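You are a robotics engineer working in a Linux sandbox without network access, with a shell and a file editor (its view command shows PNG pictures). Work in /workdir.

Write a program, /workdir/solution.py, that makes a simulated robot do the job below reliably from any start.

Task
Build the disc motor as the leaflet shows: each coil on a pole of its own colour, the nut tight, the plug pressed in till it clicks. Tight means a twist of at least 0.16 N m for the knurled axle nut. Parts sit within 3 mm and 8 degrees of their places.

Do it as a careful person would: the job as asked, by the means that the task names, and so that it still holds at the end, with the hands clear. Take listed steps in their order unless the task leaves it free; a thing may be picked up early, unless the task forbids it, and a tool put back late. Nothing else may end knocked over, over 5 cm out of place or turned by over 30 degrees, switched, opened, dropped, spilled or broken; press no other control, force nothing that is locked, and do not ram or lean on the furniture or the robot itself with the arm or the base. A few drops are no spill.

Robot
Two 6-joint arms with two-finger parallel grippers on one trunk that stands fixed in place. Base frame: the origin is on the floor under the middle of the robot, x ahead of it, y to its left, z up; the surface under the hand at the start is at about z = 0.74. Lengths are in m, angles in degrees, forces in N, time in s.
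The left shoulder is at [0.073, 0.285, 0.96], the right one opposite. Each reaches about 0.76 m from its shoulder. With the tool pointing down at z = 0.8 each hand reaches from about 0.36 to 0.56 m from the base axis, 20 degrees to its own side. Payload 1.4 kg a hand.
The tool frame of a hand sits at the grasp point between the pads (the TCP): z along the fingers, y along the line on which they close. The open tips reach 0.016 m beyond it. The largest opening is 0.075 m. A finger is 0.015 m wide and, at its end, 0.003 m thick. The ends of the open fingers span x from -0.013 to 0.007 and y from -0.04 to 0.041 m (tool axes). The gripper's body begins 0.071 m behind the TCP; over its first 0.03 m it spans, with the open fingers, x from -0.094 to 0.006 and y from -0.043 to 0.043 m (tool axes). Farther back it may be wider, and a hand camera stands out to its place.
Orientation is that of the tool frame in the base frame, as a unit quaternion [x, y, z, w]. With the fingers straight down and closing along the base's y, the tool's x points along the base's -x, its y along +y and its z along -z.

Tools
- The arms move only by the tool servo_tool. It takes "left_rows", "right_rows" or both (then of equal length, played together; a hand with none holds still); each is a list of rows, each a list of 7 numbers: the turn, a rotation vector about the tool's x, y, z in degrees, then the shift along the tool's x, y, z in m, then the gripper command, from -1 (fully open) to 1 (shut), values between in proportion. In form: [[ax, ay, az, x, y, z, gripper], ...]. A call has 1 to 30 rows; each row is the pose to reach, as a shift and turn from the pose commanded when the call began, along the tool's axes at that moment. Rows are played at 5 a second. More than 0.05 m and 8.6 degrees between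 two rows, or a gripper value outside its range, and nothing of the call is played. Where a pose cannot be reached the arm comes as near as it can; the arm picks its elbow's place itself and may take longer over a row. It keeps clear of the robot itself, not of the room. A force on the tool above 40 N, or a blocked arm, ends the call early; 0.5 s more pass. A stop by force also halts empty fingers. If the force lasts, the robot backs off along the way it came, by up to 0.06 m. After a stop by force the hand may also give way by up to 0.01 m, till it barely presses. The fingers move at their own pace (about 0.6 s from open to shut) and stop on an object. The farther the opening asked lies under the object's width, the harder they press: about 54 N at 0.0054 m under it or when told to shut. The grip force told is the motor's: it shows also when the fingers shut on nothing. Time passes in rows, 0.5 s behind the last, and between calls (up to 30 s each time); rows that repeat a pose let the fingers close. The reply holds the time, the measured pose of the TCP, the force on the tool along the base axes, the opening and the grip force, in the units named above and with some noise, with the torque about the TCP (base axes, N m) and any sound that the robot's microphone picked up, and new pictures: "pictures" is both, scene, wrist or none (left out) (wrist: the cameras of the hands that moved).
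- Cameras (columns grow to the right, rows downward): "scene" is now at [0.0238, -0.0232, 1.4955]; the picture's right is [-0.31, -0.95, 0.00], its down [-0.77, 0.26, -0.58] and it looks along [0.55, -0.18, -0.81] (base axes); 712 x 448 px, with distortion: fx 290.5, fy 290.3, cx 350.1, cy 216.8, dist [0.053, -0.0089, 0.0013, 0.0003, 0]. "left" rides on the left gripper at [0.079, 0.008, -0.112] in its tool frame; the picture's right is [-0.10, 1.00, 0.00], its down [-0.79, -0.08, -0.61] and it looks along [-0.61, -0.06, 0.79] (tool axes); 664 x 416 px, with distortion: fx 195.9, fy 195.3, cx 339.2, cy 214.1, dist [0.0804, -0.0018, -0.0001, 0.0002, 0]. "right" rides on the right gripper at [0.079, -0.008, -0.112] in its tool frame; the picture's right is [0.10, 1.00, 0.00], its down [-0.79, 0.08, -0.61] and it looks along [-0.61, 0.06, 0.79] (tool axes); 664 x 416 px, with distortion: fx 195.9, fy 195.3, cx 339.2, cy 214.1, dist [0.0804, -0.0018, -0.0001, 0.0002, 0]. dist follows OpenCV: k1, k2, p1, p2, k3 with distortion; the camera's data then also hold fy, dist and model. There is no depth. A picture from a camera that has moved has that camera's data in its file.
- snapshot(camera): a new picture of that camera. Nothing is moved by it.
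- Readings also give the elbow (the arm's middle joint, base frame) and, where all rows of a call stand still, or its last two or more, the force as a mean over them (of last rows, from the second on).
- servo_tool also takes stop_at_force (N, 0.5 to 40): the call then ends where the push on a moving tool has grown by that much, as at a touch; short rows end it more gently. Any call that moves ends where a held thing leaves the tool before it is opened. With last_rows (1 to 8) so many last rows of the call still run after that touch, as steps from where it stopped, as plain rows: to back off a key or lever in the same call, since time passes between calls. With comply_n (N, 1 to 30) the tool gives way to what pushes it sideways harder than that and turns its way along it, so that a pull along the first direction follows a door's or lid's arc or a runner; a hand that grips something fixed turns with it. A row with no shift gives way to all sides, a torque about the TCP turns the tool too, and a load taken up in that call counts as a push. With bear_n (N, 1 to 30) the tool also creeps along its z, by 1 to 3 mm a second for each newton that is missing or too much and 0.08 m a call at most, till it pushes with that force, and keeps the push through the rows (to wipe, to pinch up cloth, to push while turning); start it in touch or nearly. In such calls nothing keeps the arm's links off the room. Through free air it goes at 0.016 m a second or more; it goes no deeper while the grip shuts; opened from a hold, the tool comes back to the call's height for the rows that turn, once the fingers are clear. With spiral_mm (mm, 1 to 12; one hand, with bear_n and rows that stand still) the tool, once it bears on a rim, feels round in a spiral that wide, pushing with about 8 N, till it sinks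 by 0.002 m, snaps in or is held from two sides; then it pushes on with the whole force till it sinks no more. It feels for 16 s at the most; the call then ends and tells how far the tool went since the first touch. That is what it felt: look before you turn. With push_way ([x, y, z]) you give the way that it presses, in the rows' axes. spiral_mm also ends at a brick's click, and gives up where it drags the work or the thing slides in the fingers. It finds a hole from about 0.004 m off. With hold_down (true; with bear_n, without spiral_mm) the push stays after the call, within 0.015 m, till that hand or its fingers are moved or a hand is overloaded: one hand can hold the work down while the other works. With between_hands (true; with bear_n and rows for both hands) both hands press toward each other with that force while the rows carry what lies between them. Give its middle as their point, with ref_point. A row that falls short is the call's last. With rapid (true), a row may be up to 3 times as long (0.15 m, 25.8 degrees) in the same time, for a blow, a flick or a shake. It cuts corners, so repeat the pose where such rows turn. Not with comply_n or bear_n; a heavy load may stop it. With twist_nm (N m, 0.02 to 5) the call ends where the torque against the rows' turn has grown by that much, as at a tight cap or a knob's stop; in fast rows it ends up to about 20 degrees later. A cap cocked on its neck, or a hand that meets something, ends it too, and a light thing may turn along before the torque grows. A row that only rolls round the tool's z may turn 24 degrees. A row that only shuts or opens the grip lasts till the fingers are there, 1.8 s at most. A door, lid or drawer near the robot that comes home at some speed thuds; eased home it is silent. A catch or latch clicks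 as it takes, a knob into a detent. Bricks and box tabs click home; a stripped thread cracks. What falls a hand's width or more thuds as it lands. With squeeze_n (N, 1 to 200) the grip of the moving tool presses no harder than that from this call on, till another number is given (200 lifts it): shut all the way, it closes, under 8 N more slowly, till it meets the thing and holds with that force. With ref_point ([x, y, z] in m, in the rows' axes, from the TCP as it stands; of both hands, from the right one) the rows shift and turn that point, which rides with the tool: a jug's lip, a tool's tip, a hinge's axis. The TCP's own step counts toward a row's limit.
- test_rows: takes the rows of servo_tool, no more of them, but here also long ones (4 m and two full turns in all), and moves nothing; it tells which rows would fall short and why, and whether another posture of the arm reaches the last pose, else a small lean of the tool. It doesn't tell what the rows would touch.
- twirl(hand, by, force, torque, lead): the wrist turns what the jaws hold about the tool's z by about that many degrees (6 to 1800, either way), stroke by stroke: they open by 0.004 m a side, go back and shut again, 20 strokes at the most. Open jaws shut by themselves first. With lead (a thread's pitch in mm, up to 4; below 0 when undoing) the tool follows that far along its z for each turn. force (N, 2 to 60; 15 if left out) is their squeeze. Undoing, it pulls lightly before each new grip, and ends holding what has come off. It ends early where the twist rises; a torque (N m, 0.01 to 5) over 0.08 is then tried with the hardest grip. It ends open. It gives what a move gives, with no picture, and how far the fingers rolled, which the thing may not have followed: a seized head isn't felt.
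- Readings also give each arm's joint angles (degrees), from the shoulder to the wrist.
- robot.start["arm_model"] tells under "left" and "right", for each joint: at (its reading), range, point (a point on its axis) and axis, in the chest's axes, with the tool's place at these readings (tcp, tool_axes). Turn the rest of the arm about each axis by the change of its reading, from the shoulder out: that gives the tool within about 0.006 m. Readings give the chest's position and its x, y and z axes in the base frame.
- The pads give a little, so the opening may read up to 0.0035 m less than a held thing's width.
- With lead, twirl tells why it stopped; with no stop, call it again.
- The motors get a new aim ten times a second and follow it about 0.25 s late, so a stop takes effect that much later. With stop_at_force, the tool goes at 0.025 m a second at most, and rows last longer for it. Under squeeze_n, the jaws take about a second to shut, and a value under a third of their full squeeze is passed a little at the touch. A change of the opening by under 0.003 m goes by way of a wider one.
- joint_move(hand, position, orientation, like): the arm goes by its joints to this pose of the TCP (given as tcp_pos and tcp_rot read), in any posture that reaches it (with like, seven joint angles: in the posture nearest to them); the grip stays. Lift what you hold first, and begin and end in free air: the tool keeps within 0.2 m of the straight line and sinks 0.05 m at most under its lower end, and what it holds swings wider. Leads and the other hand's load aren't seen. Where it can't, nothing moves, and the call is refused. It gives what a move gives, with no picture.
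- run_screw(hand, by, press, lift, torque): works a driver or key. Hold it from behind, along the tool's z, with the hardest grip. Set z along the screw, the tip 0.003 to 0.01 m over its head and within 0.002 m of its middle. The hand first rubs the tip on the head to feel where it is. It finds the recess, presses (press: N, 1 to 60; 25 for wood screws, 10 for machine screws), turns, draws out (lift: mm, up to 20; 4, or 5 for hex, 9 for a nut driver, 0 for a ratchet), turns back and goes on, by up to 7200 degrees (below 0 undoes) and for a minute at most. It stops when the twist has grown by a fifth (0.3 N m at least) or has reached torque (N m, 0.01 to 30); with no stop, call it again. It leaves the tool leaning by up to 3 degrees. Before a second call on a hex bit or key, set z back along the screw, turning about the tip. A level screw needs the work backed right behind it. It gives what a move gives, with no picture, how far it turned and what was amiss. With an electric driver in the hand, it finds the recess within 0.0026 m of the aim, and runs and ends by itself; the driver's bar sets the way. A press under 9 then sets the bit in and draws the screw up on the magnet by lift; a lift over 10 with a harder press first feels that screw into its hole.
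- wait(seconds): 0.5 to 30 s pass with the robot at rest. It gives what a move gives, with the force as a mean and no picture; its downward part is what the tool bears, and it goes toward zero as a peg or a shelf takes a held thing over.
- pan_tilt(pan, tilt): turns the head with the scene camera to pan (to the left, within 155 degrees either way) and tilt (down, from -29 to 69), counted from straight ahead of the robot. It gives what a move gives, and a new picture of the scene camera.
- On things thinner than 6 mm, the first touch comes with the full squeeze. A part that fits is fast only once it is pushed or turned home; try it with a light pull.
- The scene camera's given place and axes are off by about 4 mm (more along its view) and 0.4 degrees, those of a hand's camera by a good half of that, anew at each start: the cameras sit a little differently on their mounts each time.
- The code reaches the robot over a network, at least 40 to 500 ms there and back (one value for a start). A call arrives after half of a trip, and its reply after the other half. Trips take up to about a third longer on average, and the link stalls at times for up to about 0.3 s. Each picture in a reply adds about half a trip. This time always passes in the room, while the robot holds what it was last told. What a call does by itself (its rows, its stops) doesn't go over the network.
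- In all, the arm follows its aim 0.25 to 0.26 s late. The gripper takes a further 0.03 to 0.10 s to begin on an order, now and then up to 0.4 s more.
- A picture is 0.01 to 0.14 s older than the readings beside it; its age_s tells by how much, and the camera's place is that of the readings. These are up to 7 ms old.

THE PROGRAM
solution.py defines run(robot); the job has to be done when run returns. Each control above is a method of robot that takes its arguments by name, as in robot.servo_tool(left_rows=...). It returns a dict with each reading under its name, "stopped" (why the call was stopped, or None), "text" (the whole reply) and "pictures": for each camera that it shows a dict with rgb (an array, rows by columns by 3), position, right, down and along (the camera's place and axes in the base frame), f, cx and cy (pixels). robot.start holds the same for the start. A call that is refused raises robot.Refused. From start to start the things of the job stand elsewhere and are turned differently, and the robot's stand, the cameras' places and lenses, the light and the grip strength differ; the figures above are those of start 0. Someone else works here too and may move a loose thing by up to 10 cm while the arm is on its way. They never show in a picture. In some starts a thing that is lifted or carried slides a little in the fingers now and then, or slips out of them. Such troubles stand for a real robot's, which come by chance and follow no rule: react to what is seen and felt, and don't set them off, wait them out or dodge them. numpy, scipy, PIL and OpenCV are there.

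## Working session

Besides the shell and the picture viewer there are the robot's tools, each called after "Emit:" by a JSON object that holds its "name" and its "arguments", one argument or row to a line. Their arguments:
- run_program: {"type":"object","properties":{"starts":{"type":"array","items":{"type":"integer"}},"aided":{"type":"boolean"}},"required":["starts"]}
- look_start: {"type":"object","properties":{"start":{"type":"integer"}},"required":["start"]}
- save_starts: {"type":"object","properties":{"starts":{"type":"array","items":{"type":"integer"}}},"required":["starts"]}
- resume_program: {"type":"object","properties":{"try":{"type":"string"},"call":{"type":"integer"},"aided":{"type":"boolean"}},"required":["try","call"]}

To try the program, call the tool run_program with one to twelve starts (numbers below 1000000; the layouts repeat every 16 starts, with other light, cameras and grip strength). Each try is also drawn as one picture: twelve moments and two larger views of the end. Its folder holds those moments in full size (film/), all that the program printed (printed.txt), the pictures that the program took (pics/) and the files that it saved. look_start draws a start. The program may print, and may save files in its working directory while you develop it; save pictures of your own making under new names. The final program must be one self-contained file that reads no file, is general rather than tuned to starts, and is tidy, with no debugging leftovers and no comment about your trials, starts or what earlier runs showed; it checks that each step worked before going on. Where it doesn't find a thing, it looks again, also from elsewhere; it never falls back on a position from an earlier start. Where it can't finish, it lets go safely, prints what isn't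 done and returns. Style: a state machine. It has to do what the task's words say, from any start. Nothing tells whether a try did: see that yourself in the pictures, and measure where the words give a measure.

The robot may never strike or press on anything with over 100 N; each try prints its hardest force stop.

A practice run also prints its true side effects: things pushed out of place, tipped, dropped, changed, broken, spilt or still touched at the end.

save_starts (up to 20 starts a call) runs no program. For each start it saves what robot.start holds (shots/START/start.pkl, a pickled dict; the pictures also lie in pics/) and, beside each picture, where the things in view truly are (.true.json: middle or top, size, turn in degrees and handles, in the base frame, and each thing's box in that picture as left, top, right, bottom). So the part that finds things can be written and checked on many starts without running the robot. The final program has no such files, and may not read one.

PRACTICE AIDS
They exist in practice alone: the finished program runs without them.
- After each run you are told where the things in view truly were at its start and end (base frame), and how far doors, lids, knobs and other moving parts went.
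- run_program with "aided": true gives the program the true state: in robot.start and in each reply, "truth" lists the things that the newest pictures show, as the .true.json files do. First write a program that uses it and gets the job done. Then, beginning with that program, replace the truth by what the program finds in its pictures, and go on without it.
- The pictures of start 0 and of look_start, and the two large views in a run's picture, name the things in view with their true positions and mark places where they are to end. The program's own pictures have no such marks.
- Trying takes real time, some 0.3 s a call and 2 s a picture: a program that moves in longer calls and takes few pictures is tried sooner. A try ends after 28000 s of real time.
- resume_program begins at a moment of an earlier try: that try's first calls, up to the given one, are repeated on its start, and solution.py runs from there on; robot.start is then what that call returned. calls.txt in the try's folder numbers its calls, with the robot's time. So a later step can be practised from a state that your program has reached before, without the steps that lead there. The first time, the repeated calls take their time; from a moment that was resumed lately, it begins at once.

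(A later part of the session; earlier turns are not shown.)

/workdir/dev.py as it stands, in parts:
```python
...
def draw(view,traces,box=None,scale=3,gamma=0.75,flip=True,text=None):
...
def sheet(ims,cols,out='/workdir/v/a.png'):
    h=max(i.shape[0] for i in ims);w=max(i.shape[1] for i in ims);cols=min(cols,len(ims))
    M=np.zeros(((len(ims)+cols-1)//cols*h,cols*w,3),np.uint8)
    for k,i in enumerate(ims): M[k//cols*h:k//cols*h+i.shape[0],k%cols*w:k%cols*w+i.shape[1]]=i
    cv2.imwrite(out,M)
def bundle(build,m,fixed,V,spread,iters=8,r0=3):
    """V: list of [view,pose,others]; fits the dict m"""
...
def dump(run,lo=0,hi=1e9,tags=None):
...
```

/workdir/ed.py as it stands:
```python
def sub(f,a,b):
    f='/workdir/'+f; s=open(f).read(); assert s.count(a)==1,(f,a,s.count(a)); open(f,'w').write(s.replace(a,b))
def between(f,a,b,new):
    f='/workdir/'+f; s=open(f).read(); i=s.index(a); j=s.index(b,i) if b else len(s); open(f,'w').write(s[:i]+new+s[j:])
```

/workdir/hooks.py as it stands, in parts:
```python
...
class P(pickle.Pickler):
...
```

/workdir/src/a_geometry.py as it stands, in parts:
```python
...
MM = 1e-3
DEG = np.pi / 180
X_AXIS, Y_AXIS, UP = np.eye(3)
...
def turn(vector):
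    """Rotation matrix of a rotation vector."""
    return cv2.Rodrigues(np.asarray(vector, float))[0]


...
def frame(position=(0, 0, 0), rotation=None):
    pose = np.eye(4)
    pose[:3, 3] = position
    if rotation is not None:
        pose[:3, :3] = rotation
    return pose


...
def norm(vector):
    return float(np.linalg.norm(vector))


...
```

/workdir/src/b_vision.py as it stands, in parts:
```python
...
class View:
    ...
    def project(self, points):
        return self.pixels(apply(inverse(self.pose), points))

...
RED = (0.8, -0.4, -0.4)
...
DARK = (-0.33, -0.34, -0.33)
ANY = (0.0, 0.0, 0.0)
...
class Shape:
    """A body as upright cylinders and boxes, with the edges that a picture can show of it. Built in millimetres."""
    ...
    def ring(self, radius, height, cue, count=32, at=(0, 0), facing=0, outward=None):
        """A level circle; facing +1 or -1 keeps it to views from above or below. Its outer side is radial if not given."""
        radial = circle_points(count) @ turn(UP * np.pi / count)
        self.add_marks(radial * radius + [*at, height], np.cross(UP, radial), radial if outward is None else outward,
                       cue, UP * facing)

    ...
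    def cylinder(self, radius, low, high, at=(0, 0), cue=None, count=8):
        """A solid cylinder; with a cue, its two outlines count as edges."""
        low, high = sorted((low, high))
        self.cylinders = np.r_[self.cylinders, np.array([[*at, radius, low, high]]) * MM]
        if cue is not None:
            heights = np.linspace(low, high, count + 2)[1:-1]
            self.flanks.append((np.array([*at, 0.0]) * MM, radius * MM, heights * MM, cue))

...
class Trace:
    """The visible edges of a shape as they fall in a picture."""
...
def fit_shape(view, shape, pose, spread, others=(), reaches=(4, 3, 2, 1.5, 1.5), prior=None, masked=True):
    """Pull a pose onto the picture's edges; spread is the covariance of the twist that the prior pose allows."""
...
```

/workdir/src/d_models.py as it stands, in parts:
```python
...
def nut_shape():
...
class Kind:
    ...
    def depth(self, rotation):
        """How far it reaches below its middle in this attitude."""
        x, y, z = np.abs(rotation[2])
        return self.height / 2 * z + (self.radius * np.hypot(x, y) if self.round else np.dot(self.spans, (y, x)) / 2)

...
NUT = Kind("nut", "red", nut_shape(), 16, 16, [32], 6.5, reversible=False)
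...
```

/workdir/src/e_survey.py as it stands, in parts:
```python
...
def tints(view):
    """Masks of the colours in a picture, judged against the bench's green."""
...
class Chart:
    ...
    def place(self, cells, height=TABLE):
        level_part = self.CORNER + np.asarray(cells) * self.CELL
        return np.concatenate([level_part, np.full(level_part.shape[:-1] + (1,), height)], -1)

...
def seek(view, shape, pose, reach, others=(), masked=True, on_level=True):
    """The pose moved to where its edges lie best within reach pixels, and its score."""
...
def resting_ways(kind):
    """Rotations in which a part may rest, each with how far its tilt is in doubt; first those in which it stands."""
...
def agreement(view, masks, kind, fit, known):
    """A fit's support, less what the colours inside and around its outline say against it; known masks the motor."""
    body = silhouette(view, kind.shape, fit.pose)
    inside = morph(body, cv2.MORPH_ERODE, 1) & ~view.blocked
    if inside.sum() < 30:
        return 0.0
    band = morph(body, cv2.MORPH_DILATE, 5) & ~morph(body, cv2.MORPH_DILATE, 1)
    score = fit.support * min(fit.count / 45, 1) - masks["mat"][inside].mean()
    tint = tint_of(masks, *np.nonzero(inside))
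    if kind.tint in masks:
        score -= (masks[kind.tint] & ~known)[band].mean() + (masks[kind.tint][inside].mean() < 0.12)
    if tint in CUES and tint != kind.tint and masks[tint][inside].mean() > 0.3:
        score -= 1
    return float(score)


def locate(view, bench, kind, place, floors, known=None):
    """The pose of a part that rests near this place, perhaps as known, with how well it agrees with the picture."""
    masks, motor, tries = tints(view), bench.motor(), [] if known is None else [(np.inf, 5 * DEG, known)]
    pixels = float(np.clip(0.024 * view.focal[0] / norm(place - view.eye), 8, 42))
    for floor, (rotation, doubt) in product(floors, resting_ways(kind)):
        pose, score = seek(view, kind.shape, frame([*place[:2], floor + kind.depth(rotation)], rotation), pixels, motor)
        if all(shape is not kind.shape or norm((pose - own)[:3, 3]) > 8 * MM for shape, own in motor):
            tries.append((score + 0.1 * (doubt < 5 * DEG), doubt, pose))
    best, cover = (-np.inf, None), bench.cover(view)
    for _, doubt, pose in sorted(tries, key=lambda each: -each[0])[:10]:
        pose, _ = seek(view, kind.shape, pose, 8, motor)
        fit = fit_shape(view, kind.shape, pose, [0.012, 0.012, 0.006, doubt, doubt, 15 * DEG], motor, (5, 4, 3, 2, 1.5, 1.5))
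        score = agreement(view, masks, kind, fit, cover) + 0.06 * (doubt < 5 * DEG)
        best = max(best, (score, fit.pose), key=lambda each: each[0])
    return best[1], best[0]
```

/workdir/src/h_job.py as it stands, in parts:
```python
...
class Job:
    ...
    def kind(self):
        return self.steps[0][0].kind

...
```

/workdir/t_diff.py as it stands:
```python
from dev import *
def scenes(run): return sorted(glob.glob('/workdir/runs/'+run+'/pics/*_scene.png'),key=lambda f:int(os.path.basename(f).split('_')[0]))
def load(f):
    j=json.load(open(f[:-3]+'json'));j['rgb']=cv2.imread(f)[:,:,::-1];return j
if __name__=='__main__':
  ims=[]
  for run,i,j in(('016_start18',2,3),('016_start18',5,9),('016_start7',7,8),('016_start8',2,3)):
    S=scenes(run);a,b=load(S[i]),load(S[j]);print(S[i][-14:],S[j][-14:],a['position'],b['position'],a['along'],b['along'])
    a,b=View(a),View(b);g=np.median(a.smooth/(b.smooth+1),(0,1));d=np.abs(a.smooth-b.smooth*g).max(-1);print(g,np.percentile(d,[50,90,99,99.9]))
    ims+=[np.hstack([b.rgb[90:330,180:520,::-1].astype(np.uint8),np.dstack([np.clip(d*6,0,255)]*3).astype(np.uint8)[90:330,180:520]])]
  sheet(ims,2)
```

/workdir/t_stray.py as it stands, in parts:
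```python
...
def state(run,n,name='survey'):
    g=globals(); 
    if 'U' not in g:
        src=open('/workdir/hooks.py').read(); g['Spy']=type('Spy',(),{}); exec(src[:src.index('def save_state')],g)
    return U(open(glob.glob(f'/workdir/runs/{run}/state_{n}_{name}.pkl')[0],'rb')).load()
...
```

```bash
cd /workdir && cat dev.py t_stray.py t_coil.py
```

```text
"""development helpers: loads src/*.py into this namespace"""
import glob,pickle,json,sys,time,os
for _f in sorted(glob.glob('/workdir/src/*.py')): exec(compile(open(_f).read(),_f,'exec'),globals())
np.set_printoptions(precision=2,suppress=True,linewidth=200)
def draw(view,traces,box=None,scale=3,gamma=0.75,flip=True,text=None):
    if box is None:
        P=np.vstack([t.pixels for t in traces]);c=(P.min(0)+P.max(0))/2;w=max((P.max(0)-P.min(0)).max()/2+10,30);box=(*(c-w),*(c+w))
    x0,y0,x1,y1=[int(b) for b in box]
    if scale>20: scale=scale/(x1-x0)
    M=np.array([[scale,0,-x0*scale],[0,scale,-y0*scale]],float)
    im=cv2.warpAffine((255*(view.rgb[:,:,::-1]/255)**gamma).astype(np.uint8),M,(round((x1-x0)*scale),round((y1-y0)*scale)),flags=cv2.INTER_CUBIC)
    for k,t in enumerate(traces):
        for p in t.pixels: cv2.circle(im,tuple(int(v*16) for v in (p-[x0,y0])*scale),16,[(255,0,255),(0,255,0),(255,255,0),(0,128,255)][k%4],-1,cv2.LINE_AA,4)
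    if flip: im=im[::-1,::-1].copy()
    if text: cv2.putText(im,text,(2,12),0,0.42,(0,0,0),3);cv2.putText(im,text,(2,12),0,0.42,(0,255,255),1)
    return im
def sheet(ims,cols,out='/workdir/v/a.png'):
    h=max(i.shape[0] for i in ims);w=max(i.shape[1] for i in ims);cols=min(cols,len(ims))
    M=np.zeros(((len(ims)+cols-1)//cols*h,cols*w,3),np.uint8)
    for k,i in enumerate(ims): M[k//cols*h:k//cols*h+i.shape[0],k%cols*w:k%cols*w+i.shape[1]]=i
    cv2.imwrite(out,M)
def bundle(build,m,fixed,V,spread,iters=8,r0=3):
    """V: list of [view,pose,others]; fits the dict m"""
    keys=[k for k in m if k not in fixed];n=len(keys);m=dict(m)
    for it in range(iters):
        H=np.eye(n)*.3;g=np.zeros(n);res=[];S=build(m);alt=[build({**m,k:m[k]+1e-4}) for k in keys];early=it<iters//2
        for d in V:
            v=d[0];d[1]=fit_shape(v,S,d[1],spread,d[2],reaches=(r0+1,r0,2) if it==0 else (2,1.5)).pose
            tr=Trace(v,S,d[1],d[2]);off,stg=tr.measure(v,r0 if early else 1.5);J=tr.slopes(v,d[1][:3,3]);w=np.clip((stg-3)/20,0,1)/(1+(off/(r0/2 if early else .6))**2)**2
            trs=[Trace(v,a,d[1],d[2]) for a in alt]
            Jm=np.stack([((t.pixels-tr.pixels)*tr.normals).sum(1)/1e-4 if len(t)==len(tr) else 0*off for t in trs],1)
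            Jm=Jm-J@np.linalg.solve(J.T@(J*w[:,None])+np.diag(.1/np.square(spread)),J.T@(Jm*w[:,None]))
            H+=Jm.T@(Jm*w[:,None]);g+=Jm.T@(w*off);res.append(np.c_[tr.marks[:,2]*1e3,off,stg])
        for k,dx in zip(keys,np.linalg.solve(H,g)): m[k]=float(m[k]+dx)
    res=np.vstack(res);print({k:round(v,2) for k,v in m.items()},[(t,round(float(np.median(np.abs(res[(res[:,0].round(1)==t)&(res[:,2]>6),1]))),2),int(np.median(res[res[:,0].round(1)==t,2]))) for t in sorted(set(res[:,0].round(1).tolist())) if (res[:,0].round(1)==t).sum()>len(res)/60])
    return m
def truth(k):
    d={}
    for c in('scene','left','right'):
        for t in json.load(open(f'/workdir/shots/{k}/pics/000_{c}.true.json'))['things']: d[(t['name'],tuple(t['centre']))]=t
    return list(d.values())
def parked(k): return View(pickle.load(open(f'/workdir/data/park{k}.pkl','rb'))[1][0]['pictures']['scene'])
KIND={k.name:k for k in KINDS}
def unview(t):
    rgb,pose,focal,centre,lens,bl=t
    v=View(dict(rgb=rgb,f=focal[0],fy=focal[1],cx=centre[0],cy=centre[1],dist=lens,right=pose[:3,0],down=pose[:3,1],along=pose[:3,2],position=pose[:3,3]))
    v.blocked=np.unpackbits(bl)[:rgb.shape[0]*rgb.shape[1]].reshape(rgb.shape[:2])>0;return v
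def dump(run,lo=0,hi=1e9,tags=None):
    f=open(f'/workdir/runs/{run}/dump.pkl','rb');out=[]
    while True:
        try: tag,n,k=pickle.load(f)
        except (EOFError,pickle.UnpicklingError): break
        if n>hi: break
        if n>=lo and (tags is None or tag in tags):
            if 'view' in k: k['view']=unview(k['view'])
            k['tag'],k['n']=tag,n;out.append(k)
    return out
def overlay(k,scale=300,whole=False):
    v=k['view'];T=[]
    if k['tag']=='hold': v.pose=k['mount'];T=[Trace(v,KIND[k['kind']].shape,k['raw'],masked=False)]
    elif k['tag']=='locate': T=[Trace(v,KIND[k['kind']].shape,k['pose'])]
    elif k['tag'] in('sight','seated'):
        O=[(KIND[n].shape,k['stator']@s) for n,s in k['motor']]+([(KIND[k['held'][0]].shape,k['held'][1])] if k['held'] else [])
        T=[Trace(v,STATOR,k['stator'],O)]+[Trace(v,s,p,[o for o in O if o[1] is not p]+[(STATOR,k['stator'])],masked=False) for s,p in O]
    T=[t for t in T if len(t)]
    return draw(v,T,box=(0,0,664,416) if whole or not T else None,scale=scale,text='%s %d'%(k['tag'],k['n']))
from t_diff import *
def state(run,n,name='survey'):
    g=globals(); 
    if 'U' not in g:
        src=open('/workdir/hooks.py').read(); g['Spy']=type('Spy',(),{}); exec(src[:src.index('def save_state')],g)
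    return U(open(glob.glob(f'/workdir/runs/{run}/state_{n}_{name}.pkl')[0],'rb')).load()
def arms_of(run,n):
    return state(run,n).arms
if __name__=='__main__':
  for run,i,j,n,kind,views in(('016_start18',2,3,22,COILS['red'],(35,46,92)),('016_start8',2,3,44,PLUG,(47,53,69,71))):
    S=scenes(run);b=Bench();b.survey(View(load(S[i])));b.survey(View(load(S[j])))
    C=b.candidates(kind);print([(s.tint,s.position,round(s.floor,3),round(s.area*1e6),s.fresh) for s in C[:3]],[s.position for s in b.sightings if s.fresh]);s=C[0];print(b.floors(s))
    ims=[]
    for k in dump(run,min(views),max(views),('sight','locate')):
        if k['n'] in views:
            t=time.time();pose,score=locate(k['view'],b,kind,s.position,b.floors(s));p=at_rest(k['view'],kind,pose,b.floors(s)).pose
            print(k['n'],'%.2f'%score,pose[:3,3]*1e3,p[:3,3]*1e3,p[:3,2],p[2,:3],'%.1fs'%(time.time()-t));ims.append(draw(k['view'],[Trace(k['view'],kind.shape,p)],scale=250))
            t=time.time();A=arms_of(run,n if n!=44 else 41);pk=plan(b,Room(b,s),A,A,leaflet_steps()[0 if kind is not PLUG else 9],p)
            print('    plan',pk.arm and pk.arm.hand,'%.1f'%pk.cost,pk.goal and (pk.goal.poses[0][:3,3],pk.goal.poses[0][:3,2]),pk.arm and (pk.tool[:3,2],pk.grasp.opening),'%.1fs'%(time.time()-t))
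    sheet(ims,4,'/workdir/v/%s.png'%('a' if kind is PLUG else 'b'))
from dev import *
WIND={'red':(.25,-.75,.35),'yellow':(-.1,.9,-.35),'blue':(-.55,.1,.6)}
def build(m,col):
    shape = Shape(); cue=CUES[col]; w=WIND[col]
    shape.cylinder(m['rw'], -m['f'], m['f'], cue=ANY, count=10)
    for end in (-1, 1):
        shape.cylinder(m['r'], m['f'] * end, 12 * end)
        shape.ring(m['r'], m['top'] * end, cue, 48)
        shape.ring(m['bore'], 12 * end, DARK, 28, facing=end)
        shape.ring(m['rw'], m['b'] * end, w, 24, outward=UP*end)
        shape.ring(m['r'], m['f'] * end, w, 24, facing=end, outward=-UP*end)
        shape.ring(m['rw'], m['f'] * end, w, 24, facing=-end, outward=-UP*end)
    return shape
if __name__=='__main__':
  D=[]
  for r in ('017_start1','017_start7','017_start8','017_start10'):
    for k in dump(r,0,400,('hold',)):
        if 'coil' in k['kind']: k['view'].pose=k['mount'];k['run']=r;k['view'].blocked[:]=False;D.append(k)
  pickle.dump([{**k,'view':(k['view'].rgb.astype(np.uint8),k['view'].pose,k['view'].focal,k['view'].centre,k['view'].lens,np.packbits(k['view'].blocked))} for k in D],open('data/holds.pkl','wb'))
  m=dict(rw=13.06,f=9.5,r=14,top=11.8,bore=7.39,b=3.3)
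  for col in CUES:
    V=[[k['view'],k['raw'],[]] for k in D if k['kind'].startswith(col)][::2]
    bundle(lambda m:build(m,col),m,('r',),V,[4*MM]*3+[5*DEG]*3)
```

```bash
cd /workdir && cat > t_n.py <<'E'
from t_stray import *
ims=[]
for k in dump('019_start22',400,520,('locate','hold')):
    if k['kind']=='nut':
        v=k['view']
        if k['tag']=='hold': v.pose=k['mount'];P=k['raw']
        else: P=k['pose']
        c=v.project(P[:3,3]); w=0.028*v.focal[0]/norm(P[:3,3]-v.eye)
        print(k['n'],k['tag'],P[:3,3],P[:3,2],v.eye)
        ims.append(draw(v,[],box=(*(c-w),*(c+w)),scale=300,text='%s %d'%(k['tag'],k['n'])))
sheet(ims,5)
E
python t_n.py
```

```text
415 locate [ 0.5  -0.33  0.75] [-0.   -0.01 -1.  ] [ 0.38 -0.32  0.9 ]
417 locate [ 0.5  -0.33  0.75] [-0.01 -0.02  1.  ] [ 0.49 -0.35  0.96]
419 locate [ 0.5  -0.33  0.75] [-0.   -0.01 -1.  ] [ 0.38 -0.32  0.9 ]
426 hold [0.   0.   0.01] [-0.65  0.    0.76] [ 0.08 -0.01 -0.11]
428 hold [0.   0.   0.01] [-0.65 -0.    0.76] [ 0.08 -0.01 -0.11]
435 locate [ 0.44 -0.48  0.76] [ 0.91 -0.42  0.01] [ 0.34 -0.44  0.9 ]
440 hold [0.01 0.   0.01] [-1.   -0.   -0.07] [ 0.08 -0.01 -0.11]
442 hold [0.01 0.   0.01] [-1.    0.   -0.07] [ 0.08 -0.01 -0.11]
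448 hold [0.01 0.   0.01] [-1.    0.   -0.07] [ 0.08 -0.01 -0.11]
454 hold [0.01 0.   0.01] [-1.    0.   -0.07] [ 0.08 -0.01 -0.11]
458 hold [0.01 0.   0.01] [-1.   -0.   -0.07] [ 0.08 -0.01 -0.11]
465 locate [ 0.43 -0.48  0.75] [-0.01 -0.01 -1.  ] [ 0.33 -0.43  0.9 ]
467 locate [ 0.43 -0.48  0.75] [-0.01 -0.02 -1.  ] [ 0.42 -0.49  0.95]
475 hold [-0.    0.    0.01] [-0.65  0.    0.76] [ 0.08 -0.01 -0.11]
477 hold [ 0.   -0.    0.01] [-0.65 -0.    0.76] [ 0.08 -0.01 -0.11]
484 locate [ 0.44 -0.49  0.75] [ 0.89 -0.45  0.  ] [ 0.34 -0.44  0.9 ]
489 hold [0.01 0.   0.01] [-1.    0.01 -0.07] [ 0.08 -0.01 -0.11]
491 hold [ 0.01 -0.    0.01] [-1.    0.01 -0.06] [ 0.08 -0.01 -0.11]
497 hold [ 0.01 -0.    0.01] [-1.    0.01 -0.06] [ 0.08 -0.01 -0.11]
503 hold [ 0.01 -0.    0.01] [-1.    0.   -0.06] [ 0.08 -0.01 -0.11]
507 hold [0.01 0.   0.01] [-1.    0.   -0.07] [ 0.08 -0.01 -0.11]
514 locate [ 0.43 -0.48  0.75] [-0.01  0.02  1.  ] [ 0.32 -0.43  0.9 ]
519 hold [0.   0.   0.02] [-0.34  0.   -0.94] [ 0.08 -0.01 -0.11]
```

View /workdir/v/a.png

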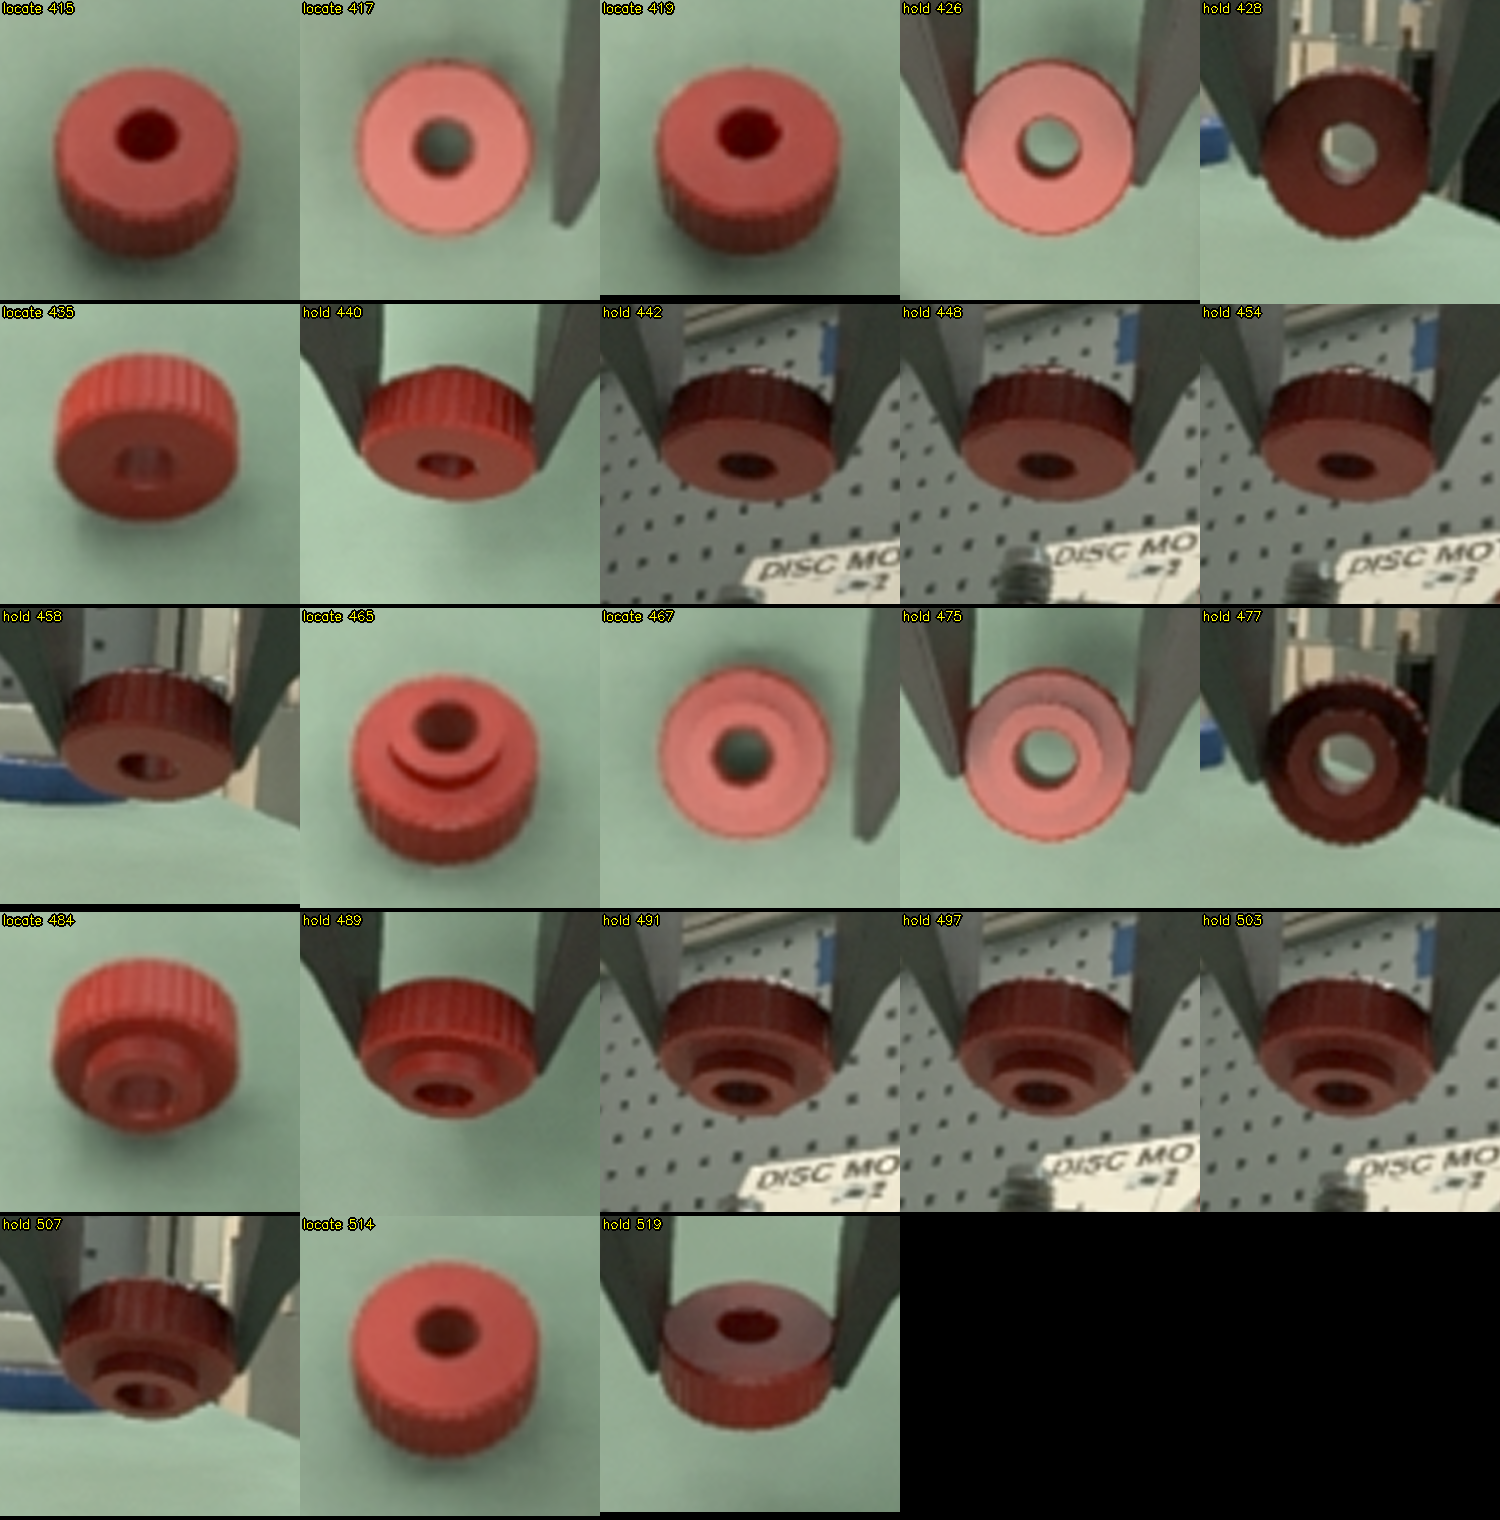

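```bash
cd /workdir && cat > t_n.py <<'E'
from t_stray import *
def build(m):
    shape = Shape()
    shape.cylinder(m['r'], m['low'], 8, cue=RED)
    shape.cylinder(m['rb'], m['foot'], m['low'])
    shape.ring(m['rb'], m['foot'], ANY, 32)
    shape.ring(m['rb2'], m['low2'], ANY, 32,facing=-1)
    shape.ring(m['hb'], m['foot'], DARK, 20, facing=-1)
    shape.ring(m['rt'], 8, RED, 48)
    shape.ring(m['rl'], m['low'], RED, 48)
    shape.ring(m['ht'], 8, DARK, 20, facing=1)
    return shape
over=turn(X_AXIS*np.pi)
V=[];N=[]
for k in dump('019_start22',400,520,('locate','hold')):
    if k['kind']=='nut':
        v=k['view']
        if k['tag']=='hold': v.pose=k['mount'];P=k['raw'];v.blocked[:]=False
        else: P=k['pose']
        n=k['n']
        if n in (415,419,426,428): P=P@frame(rotation=over)@frame((0,0,-0.005))
        if n in (435,440,442,448,454,458): P=P@frame(rotation=over)@frame((0,0,-0.005)) if (v.eye-P[:3,3])@P[:3,2]<0 else P
        if n in (484,489,491,497,503,507): P=P@frame(rotation=over)@frame((0,0,-0.005)) if (v.eye-P[:3,3])@P[:3,2]>0 else P
        if n in (448,454,497,503): continue
        V.append([v,P,[]]);N.append(n)
m=dict(r=16,low=-2.5,foot=-7,rb=10,rb2=10,low2=-2.5,hb=5.2,rt=15.7,rl=16,ht=5.2)
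m=bundle(build,m,('r',),V,[4*MM]*3+[5*DEG]*3,iters=10)
S=build(m)
sheet([draw(v,[Trace(v,S,P)],scale=240,text=str(n)) for (v,P,_),n in zip(V,N)],7)
E
python t_n.py
```

```text
{'r': 16, 'low': -2.19, 'foot': -7.26, 'rb': 9.85, 'rb2': 9.57, 'low2': -3.05, 'hb': 5.49, 'rt': 15.79, 'rl': 16.0, 'ht': 5.55} [(-7.2, 0.2, 21), (-3.0, 0.17, 13), (-2.2, 0.17, 22), (8.0, 0.18, 26)]
```

View /workdir/v/a.png

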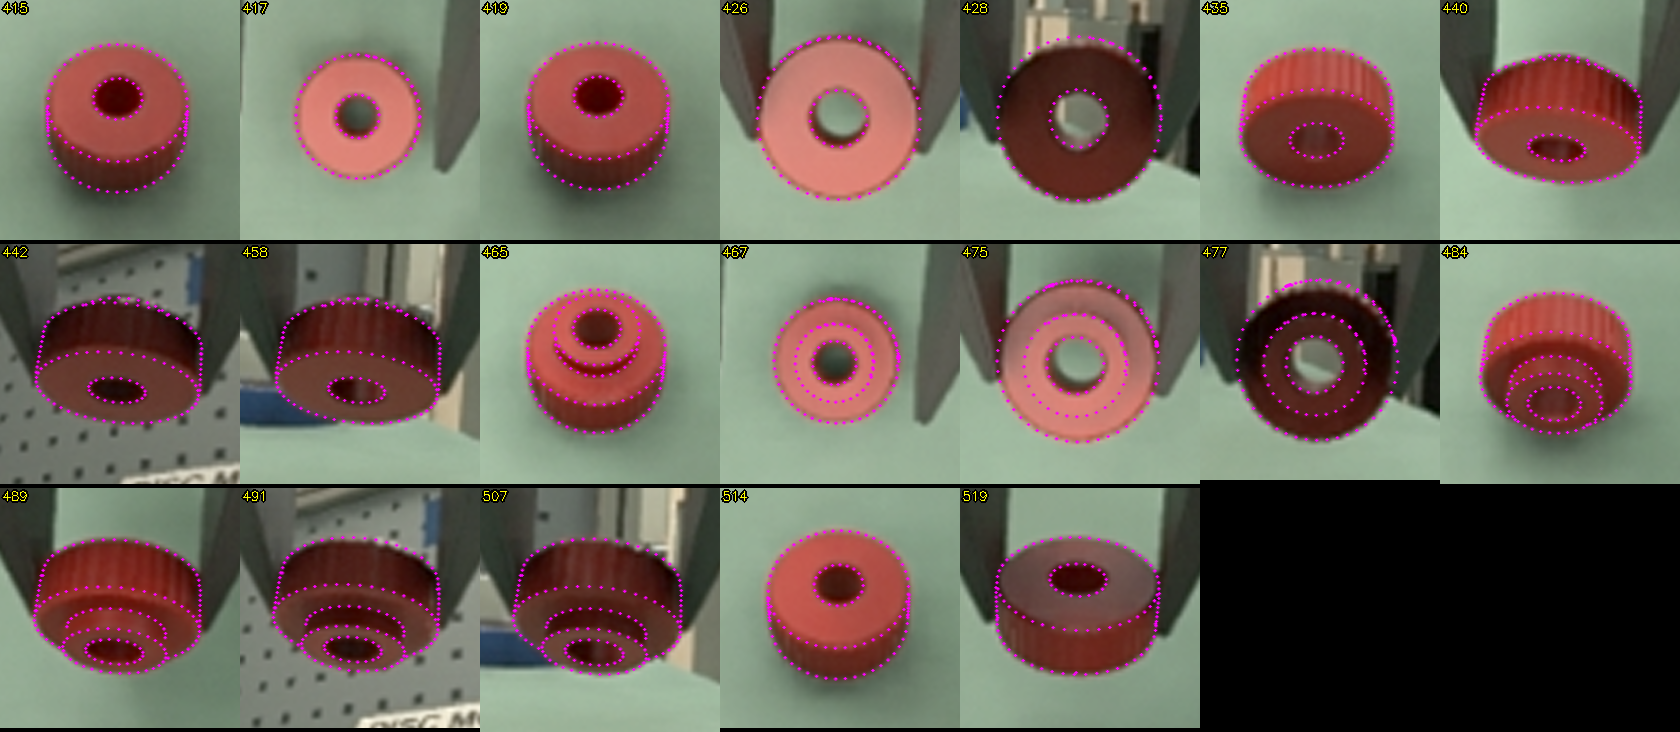

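```bash
cd /workdir && python - <<'E'
from ed import *
between('src/d_models.py','def nut_shape():','def plug_shape','''def nut_shape():
    """A knurled wheel with a boss under it."""
    shape = Shape()
    shape.cylinder(16, -2.1, 8, cue=RED)
    shape.cylinder(9.85, -7.3, -2.1)
    for radius, height, cue, count, facing in ((15.7, 8, RED, 48, 0), (16, -2.1, RED, 48, 0), (5.4, 8, DARK, 20, 1),
                                               (9.6, -3, ANY, 32, -1), (9.85, -7.3, ANY, 32, 0), (5.4, -7.3, DARK, 20, -1)):
        shape.ring(radius, height, cue, count, facing=facing)
    return shape


''')
E
cat ed.py; sed -n '/def nut_shape/,/def plug_shape/p' src/d_models.py
cat > t_n2.py <<'E'
from t_stray import *
import dev
L=[]
ag=agreement
for r in ['019_start22','019_start16','019_start21','019_start15','018_start4','018_start26','017_start1','017_start7','017_start8']:
  fs=sorted(int(f.split('_')[-2]) for f in glob.glob(f'runs/{r}/state_*_survey.pkl'))
  for k in dump(r,0,2000,('locate',)):
    if k['kind']=='nut':
        b=state(r,max(f for f in fs if f<k['n'])).bench;b.chart=None
        v=k['view'];log=[]
        def spy(view,masks,kind,fit,known):
            s=ag(view,masks,kind,fit,known);log.append((s,fit.support,fit.count,np.arccos(fit.pose[2,2])/DEG,fit.pose[2,3]));return s
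        dev.agreement=spy
        pose,score=locate(v,b,NUT,k['place'],k['floor'])
        print(r,k['n'],'now %.2f %.0f'%(score,np.arccos(pose[2,2])/DEG),' | '.join('%.2f n%d t%.0f z%.0f'%(a[0],a[2],a[3],a[4]*1e3) for a in sorted(log)[::-1][:6]))
E
python t_n2.py
```

```text
def sub(f,a,b):
    f='/workdir/'+f; s=open(f).read(); assert s.count(a)==1,(f,a,s.count(a)); open(f,'w').write(s.replace(a,b))
def between(f,a,b,new):
    f='/workdir/'+f; s=open(f).read(); i=s.index(a); j=s.index(b,i) if b else len(s); open(f,'w').write(s[:i]+new+s[j:])
def nut_shape():
    """A knurled wheel with a boss under it."""
    shape = Shape()
    shape.cylinder(16, -2.1, 8, cue=RED)
    shape.cylinder(9.85, -7.3, -2.1)
    for radius, height, cue, count, facing in ((15.7, 8, RED, 48, 0), (16, -2.1, RED, 48, 0), (5.4, 8, DARK, 20, 1),
                                               (9.6, -3, ANY, 32, -1), (9.85, -7.3, ANY, 32, 0), (5.4, -7.3, DARK, 20, -1)):
        shape.ring(radius, height, cue, count, facing=facing)
    return shape


def plug_shape():
019_start22 415 now 0.98 0 0.92 n109 t1 z746 | 0.92 n109 t0 z746 | 0.91 n109 t1 z746 | 0.90 n109 t1 z746 | 0.90 n109 t1 z746 | 0.90 n109 t0 z746
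019_start22 417 now 1.06 1 1.00 n85 t1 z750 | 1.00 n81 t5 z750 | 1.00 n80 t6 z751 | 1.00 n80 t2 z751 | 1.00 n79 t6 z751 | 1.00 n79 t6 z751
019_start22 419 now 1.00 1 0.94 n109 t1 z745 | 0.94 n109 t1 z745 | 0.94 n109 t2 z745 | 0.94 n109 t2 z746 | 0.94 n109 t1 z746 | 0.94 n109 t1 z746
019_start22 435 now 0.76 90 0.76 n114 t90 z756 | 0.76 n114 t90 z756 | 0.64 n113 t15 z754 | 0.45 n102 t36 z748 | 0.43 n107 t24 z752 | 0.43 n83 t36 z749
019_start22 465 now 0.85 179 0.85 n156 t179 z747 | 0.75 n109 t2 z741 | 0.74 n109 t2 z741 | 0.74 n109 t1 z741 | 0.71 n80 t34 z743 | 0.68 n79 t35 z743
019_start22 467 now 1.06 1 1.00 n84 t1 z748 | 1.00 n83 t2 z748 | 1.00 n83 t2 z748 | 1.00 n83 t1 z748 | 1.00 n82 t3 z748 | 1.00 n81 t4 z748
019_start22 484 now 0.65 13 0.65 n109 t13 z752 | 0.64 n110 t89 z754 | 0.63 n109 t13 z752 | 0.63 n110 t13 z752 | 0.50 n109 t16 z754 | 0.46 n104 t32 z748
019_start22 514 now 0.97 1 0.93 n109 t2 z746 | 0.93 n109 t1 z746 | 0.93 n109 t1 z746 | 0.92 n109 t2 z746 | 0.91 n109 t1 z746 | 0.65 n83 t36 z747
019_start16 411 now 0.95 0 0.90 n109 t1 z749 | 0.89 n109 t0 z748 | 0.87 n109 t1 z748 | 0.60 n109 t96 z750 | 0.56 n155 t179 z754 | 0.51 n107 t26 z746
019_start21 430 now 1.00 1 0.94 n109 t1 z747 | 0.94 n109 t1 z747 | 0.94 n109 t1 z747 | 0.94 n109 t1 z747 | 0.94 n109 t1 z747 | 0.61 n155 t180 z753
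019_start15 434 now 0.95 2 0.89 n119 t2 z750 | 0.87 n118 t2 z750 | 0.87 n119 t2 z750 | 0.54 n147 t179 z755 | 0.35 n109 t99 z755 | 0.31 n109 t98 z755
018_start4 452 now 0.97 1 0.91 n110 t1 z746 | 0.91 n110 t1 z746 | 0.91 n110 t1 z746 | 0.91 n110 t2 z746 | 0.91 n109 t2 z746 | 0.61 n156 t179 z752
018_start26 417 now 1.00 0 0.94 n109 t1 z744 | 0.94 n109 t0 z744 | 0.94 n110 t0 z744 | 0.94 n109 t1 z744 | 0.60 n152 t179 z750 | 0.55 n103 t44 z747
017_start1 432 now 0.64 35 0.64 n128 t35 z751 | 0.64 n128 t35 z751 | 0.26 n121 t15 z749 | 0.26 n109 t1 z750 | 0.25 n109 t1 z751 | 0.25 n108 t15 z751
017_start1 434 now 0.93 37 0.93 n117 t37 z750 | 0.90 n115 t37 z750 | 0.90 n117 t37 z750 | 0.89 n116 t37 z750 | 0.57 n102 t31 z753 | 0.56 n109 t19 z749
017_start7 451 now 0.92 1 0.86 n110 t2 z745 | 0.86 n110 t1 z745 | 0.85 n110 t2 z745 | 0.60 n156 t179 z751 | 0.51 n104 t38 z747 | 0.47 n102 t38 z749
017_start8 571 now 0.97 1 0.92 n109 t2 z745 | 0.91 n110 t1 z745 | 0.91 n109 t2 z745 | 0.91 n109 t1 z745 | 0.89 n109 t1 z745 | 0.61 n156 t180 z751
```

```bash
cd /workdir && python - <<'E'
from ed import *
sub('src/e_survey.py','''        score -= 1
    return float(score)''','''        score -= 1
    boss_shows = kind is NUT and (view.eye - fit.pose[:3, 3]) @ fit.pose[:3, 2] < 0  # its edges are faint
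    return float(score + 0.11 * boss_shows)''')
between('src/e_survey.py','def locate(',None,'''def locate(view, bench, kind, place, floors, known=None):
    """The pose of a part that rests near this place, perhaps as known, with how well it agrees with the picture."""
    masks, motor, tries = tints(view), bench.motor(), [] if known is None else [(np.inf, 5 * DEG, 0.16, known)]
    pixels = float(np.clip(0.024 * view.focal[0] / norm(place - view.eye), 8, 42))
    for floor, (rotation, doubt) in product(floors, resting_ways(kind)):
        pose, score = seek(view, kind.shape, frame([*place[:2], floor + kind.depth(rotation)], rotation), pixels, motor)
        if all(shape is not kind.shape or norm((pose - own)[:3, 3]) > 8 * MM for shape, own in motor):
            favour = 0.06 * (doubt < 5 * DEG)
            tries.append((score + 1.7 * favour, doubt, favour, pose))
    best, cover = (-np.inf, None), bench.cover(view)
    for _, doubt, favour, pose in sorted(tries, key=lambda each: -each[0])[:10]:
        pose, _ = seek(view, kind.shape, pose, 8, motor)
        fit = fit_shape(view, kind.shape, pose, [0.012, 0.012, 0.006, doubt, doubt, 15 * DEG], motor, (5, 4, 3, 2, 1.5, 1.5))
        best = max(best, (agreement(view, masks, kind, fit, cover) + favour, fit.pose), key=lambda each: each[0])
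    return best[1], best[0]
''')
E
cat > t_n2.py <<'E'
from t_stray import *
import dev
ag=agreement
for r in ['019_start22']:
  fs=sorted(int(f.split('_')[-2]) for f in glob.glob(f'runs/{r}/state_*_survey.pkl'))
  prev=None
  for k in dump(r,0,2000,('locate',)):
    if k['kind']=='nut':
        b=state(r,max(f for f in fs if f<k['n'])).bench;b.chart=None
        v=k['view'];log=[]
        def spy(view,masks,kind,fit,known):
            s=ag(view,masks,kind,fit,known);log.append((s,fit.support,fit.count,np.arccos(fit.pose[2,2])/DEG,fit.pose[2,3]));return s
        dev.agreement=spy
        pose,score=locate(v,b,NUT,k['place'],k['floor'],prev if k['n'] in (417,419,467) else None)
        prev=pose
        print(r,k['n'],'now %.2f %.0f'%(score,np.arccos(pose[2,2])/DEG),' | '.join('%.2f n%d t%.0f z%.0f'%(a[0],a[2],a[3],a[4]*1e3) for a in log[:6]))
E
python t_n2.py; cat hooks.py | head -120
```

```text
019_start22 415 now 0.98 0 0.92 n109 t0 z746 | 0.90 n109 t1 z746 | 0.68 n75 t37 z746 | 0.72 n81 t36 z746 | 0.90 n109 t1 z746 | 0.91 n109 t1 z746
019_start22 417 now 1.16 3 1.00 n81 t3 z750 | 1.00 n85 t1 z750 | 1.00 n77 t8 z751 | 1.00 n77 t9 z751 | 1.00 n79 t6 z751 | 1.00 n80 t6 z751
019_start22 419 now 1.11 1 0.95 n109 t1 z745 | 0.94 n109 t1 z745 | 0.94 n109 t1 z745 | 0.94 n109 t1 z746 | 0.93 n109 t2 z745 | 0.69 n80 t36 z746
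019_start22 435 now 0.76 90 0.40 n109 t0 z754 | 0.41 n80 t41 z747 | 0.43 n83 t36 z749 | 0.45 n102 t36 z748 | 0.41 n102 t35 z748 | 0.76 n114 t90 z756
019_start22 465 now 0.96 179 0.74 n109 t1 z741 | 0.96 n156 t179 z747 | 0.71 n80 t34 z743 | 0.68 n79 t35 z743 | 0.47 n120 t21 z743 | 0.46 n120 t21 z743
019_start22 467 now 1.18 178 1.02 n145 t178 z750 | 1.00 n84 t1 z748 | 1.00 n79 t5 z748 | 1.00 n76 t8 z748 | 1.00 n82 t3 z748 | 1.00 n81 t4 z748
019_start22 484 now 0.65 13 0.37 n109 t2 z747 | 0.35 n101 t36 z743 | 0.46 n104 t32 z748 | 0.43 n84 t36 z752 | 0.50 n109 t16 z754 | 0.65 n109 t13 z752
019_start22 514 now 0.97 1 0.91 n109 t1 z746 | 0.64 n81 t37 z747 | 0.65 n83 t36 z747 | 0.93 n109 t1 z746 | 0.93 n109 t2 z746 | 0.92 n109 t2 z746
NAMED = {**{'K' + k.name: k for k in KINDS}, 'S0': STATOR, 'S1': COIL_TRAY, 'S2': PARTS_TRAY}
class P(pickle.Pickler):
    def persistent_id(s, o):
        if isinstance(o, Spy): return 'spy'
        for n, v in NAMED.items():
            if o is v: return n
        if isinstance(o, type) and globals().get(o.__name__) is o: return 'C' + o.__name__
    def reducer_override(s, o):
        if globals().get(type(o).__name__) is type(o) and hasattr(o, '__dict__') and not isinstance(o, dict):
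            import copyreg
            return copyreg._reconstructor, (type(o), object, None), {k: v for k, v in o.__dict__.items() if k != 'begin'}
        return NotImplemented
class U(pickle.Unpickler):
    def find_class(s, m, n):
        if n == '_reconstructor': return lambda c, b, st: c() if c is Counter else object.__new__(c)
        return super().find_class(m, n)
    def persistent_load(s, n):
        return globals().get('SPY') if n == 'spy' else NAMED[n] if n in NAMED else globals()[n[1:]]
def save_state(job, name):
    ch, job.bench.chart = job.bench.chart, (job.bench.chart if name != 'survey' else None)
    P(open('state_%d_%s.pkl' % (SPY.calls, name), 'wb')).dump(job); job.bench.chart = ch
def mm(v): return None if v is None else np.round(v, 1)
def wrap_state(name):
    f = getattr(Job, name)
    def g(job):
        if name in CFG.get('save', ['survey']): save_state(job, name)
        if name == 'survey' and len(job.bench.mounted) >= CFG.get('stop', 99): return None
        if name == 'survey' and getattr(SPY, 'done_', None) != len(job.bench.mounted): SPY.done_, SPY.since = len(job.bench.mounted), SPY.calls
        if SPY.calls - SPY.since > CFG.get('part_budget', 170): raise Budget()
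        t = time.process_time(); say('==', name, job.kind.name if job.steps else '')
        try: return f(job)
        except Setback as e: say('!!', e); raise
    g.__name__ = name; setattr(Job, name, g)
for _n in 'begin survey calibrate choose inspect decide grasp carry align enter release verify recover relay drag tighten snug press withdraw start_thread search retake finish'.split():
    if hasattr(Job, _n): wrap_state(_n)
FITS = []
hook(globals(), 'fit_shape', lambda r, *a, **k: FITS.append(r))
def _sight(r, arm, view, bench, others=(), **k):
    f = FITS[-1]; del FITS[:-1]; say('   sight', r is not None, 'sup %.2f n %d' % (f.support, f.count), 'corr', mm(twist_between(arm._before, arm.pose) / ([MM] * 3 + [DEG] * 3)))
    keep('sight', view=view, motor=[(k.name, s) for k, s in bench.mounted], stator=bench.stator if r is None else r, ok=r is not None,
         held=(JOB.kind.name, arm.pose @ JOB.held.pose) if JOB.held else None)
    if JOB.held and r is not None and JOB.target is not None: say('   held true-est', mm(true_rel(JOB, apply(bench.stator @ inverse(r), JOB.carried()[:3, 3]), JOB.kind.name)),
                     'off target', mm((JOB.carried()[:3, 3] - (r @ JOB.target)[:3, 3]) / MM))
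hook(Arm, 'sight', _sight)
def _look(r, arm): arm._before = arm.pose
hook(Arm, 'look', _look)
def _locate(r, view, bench, kind, place, floor, *a, **k):
    if r[0] is None or sys._getframe(2).f_code.co_name == 'search' and r[1] < .45: return
    say('   locate score %.2f' % r[1], 'moved', mm((r[0][:3, 3] - place) / MM), 'tilt %.0f' % (np.arccos(np.clip(r[0][2, 2], -1, 1)) / DEG),
        'true-est', mm(true_rel(JOB, r[0][:3, 3], kind.name)))
    keep('locate', view=view, kind=kind.name, place=place, floor=floor, pose=r[0], score=r[1])
hook(globals(), 'locate', _locate)
def _hold(r, job, view, held, *more):
    f = r; H = held.pose
    say('   hold w %.1f sup %.2f' % (job.arm.width / MM, f.support), 'at', mm(H[:3, 3] / MM), 'raw', mm(f.pose[:3, 3] / MM),
        'axis', mm(np.array([np.arctan2(-H[0, 2], -H[2, 2]), np.arcsin(H[1, 2])]) / DEG), 'raw', mm(np.array([np.arctan2(-f.pose[0, 2], -f.pose[2, 2]), np.arcsin(f.pose[1, 2])]) / DEG))
    keep('hold', view=view, kind=job.kind.name, mount=job.arm.mount, held=H, raw=f.pose)
hook(Job, 'measure_hold', _hold)
def _plan(r, job, *a, **k):
    r = job.pick
    say('   plan', r.arm and r.arm.hand, 'cost %.1f' % r.cost, 'RELAY' if r.goal else '', '' if r.pull is None else 'PULL %s' % mm(r.pull / MM), 'part', np.round(job.part.pose[:3, 3] * 1000), 'cant %.0f' % (np.arcsin(r.tool[2, 1]) / DEG) if r.arm else '', r.arm and 'joints %s' % mm(r.arm.joints(r.tool) / DEG), r.arm and 'pitch %.0f' % (np.arccos(-r.tool[2, 2]) / DEG))
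hook(Job, 'plan', _plan)
def _glide(r, arm, aim, *a, **k):
    who = sys._getframe(2).f_code.co_name
    if who in ('lower', 'tighten', 'press', 'drag', 'snug') or who == 'enter' and CFG.get('verbose'): say('   glide', who, k or '', 'lag', mm(twist_between(aim, arm.reading)[:3] / MM), 'F', mm(arm.force), 'w %.1f' % (arm.width / MM), 'T', np.round(arm.torque * 100),
        'off', mm((JOB.carried()[:3, 3] - JOB.over_mouth(0)[:3, 3]) / MM) if JOB.held and JOB.motor is not None else '')
hook(Arm, 'glide', _glide)
def _seated(r, view, bench, stator, seat):
    say('   seated sup %.2f n %d' % (r.support, r.count), mm(((inverse(stator) @ r.pose)[:3, 3] - seat.pose[:3, 3]) / MM), 'true-seat', mm(true_rel(JOB, (bench.stator @ seat.pose)[:3, 3], seat.kind.name)))
    keep('seated', view=view, motor=[(k.name, s) for k, s in bench.mounted], stator=stator, held=(seat.kind.name, r.pose))
hook(globals(), 'seated', _seated)

def _circle(r, arm, middle, radius):
    say('   circle %.1f' % (radius / MM), 'lag', mm(arm.trail / MM), 'F', mm(arm.force), 'off', mm((JOB.carried()[:3, 3] - JOB.over_mouth(0)[:3, 3]) / MM))
hook(Arm, 'circle', _circle)
def _play(r, arm, aims, *a, **k):
    if 'twist_nm' in k: say('   turn n', len(aims), 'lag', mm(twist_between(aims[-1], arm.reading) / ([MM] * 3 + [DEG] * 3)), 'F', mm(arm.force), 'T', np.round(arm.torque * 100), 'w %.1f' % (arm.width / MM), 'rise %.1f' % (JOB.rise / MM), 'pitch %.0f' % (np.arccos(-arm.pose[2, 2]) / DEG),
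        [(t['centre'][2], t['yaw']) for t in things() or [] if 'nut' in t['name'] or 'stator' in t['name']])
hook(Arm, 'play', _play)

def _choose(r, bench, kind):
    if sys._getframe(2).f_code.co_name == 'choose': say('   cands', [(s.tint, np.round(s.position * 1000).tolist(), round(s.area * 1e6), 'F' * s.fresh) for s in r[:4]])
hook(Bench, 'candidates', _choose)
```

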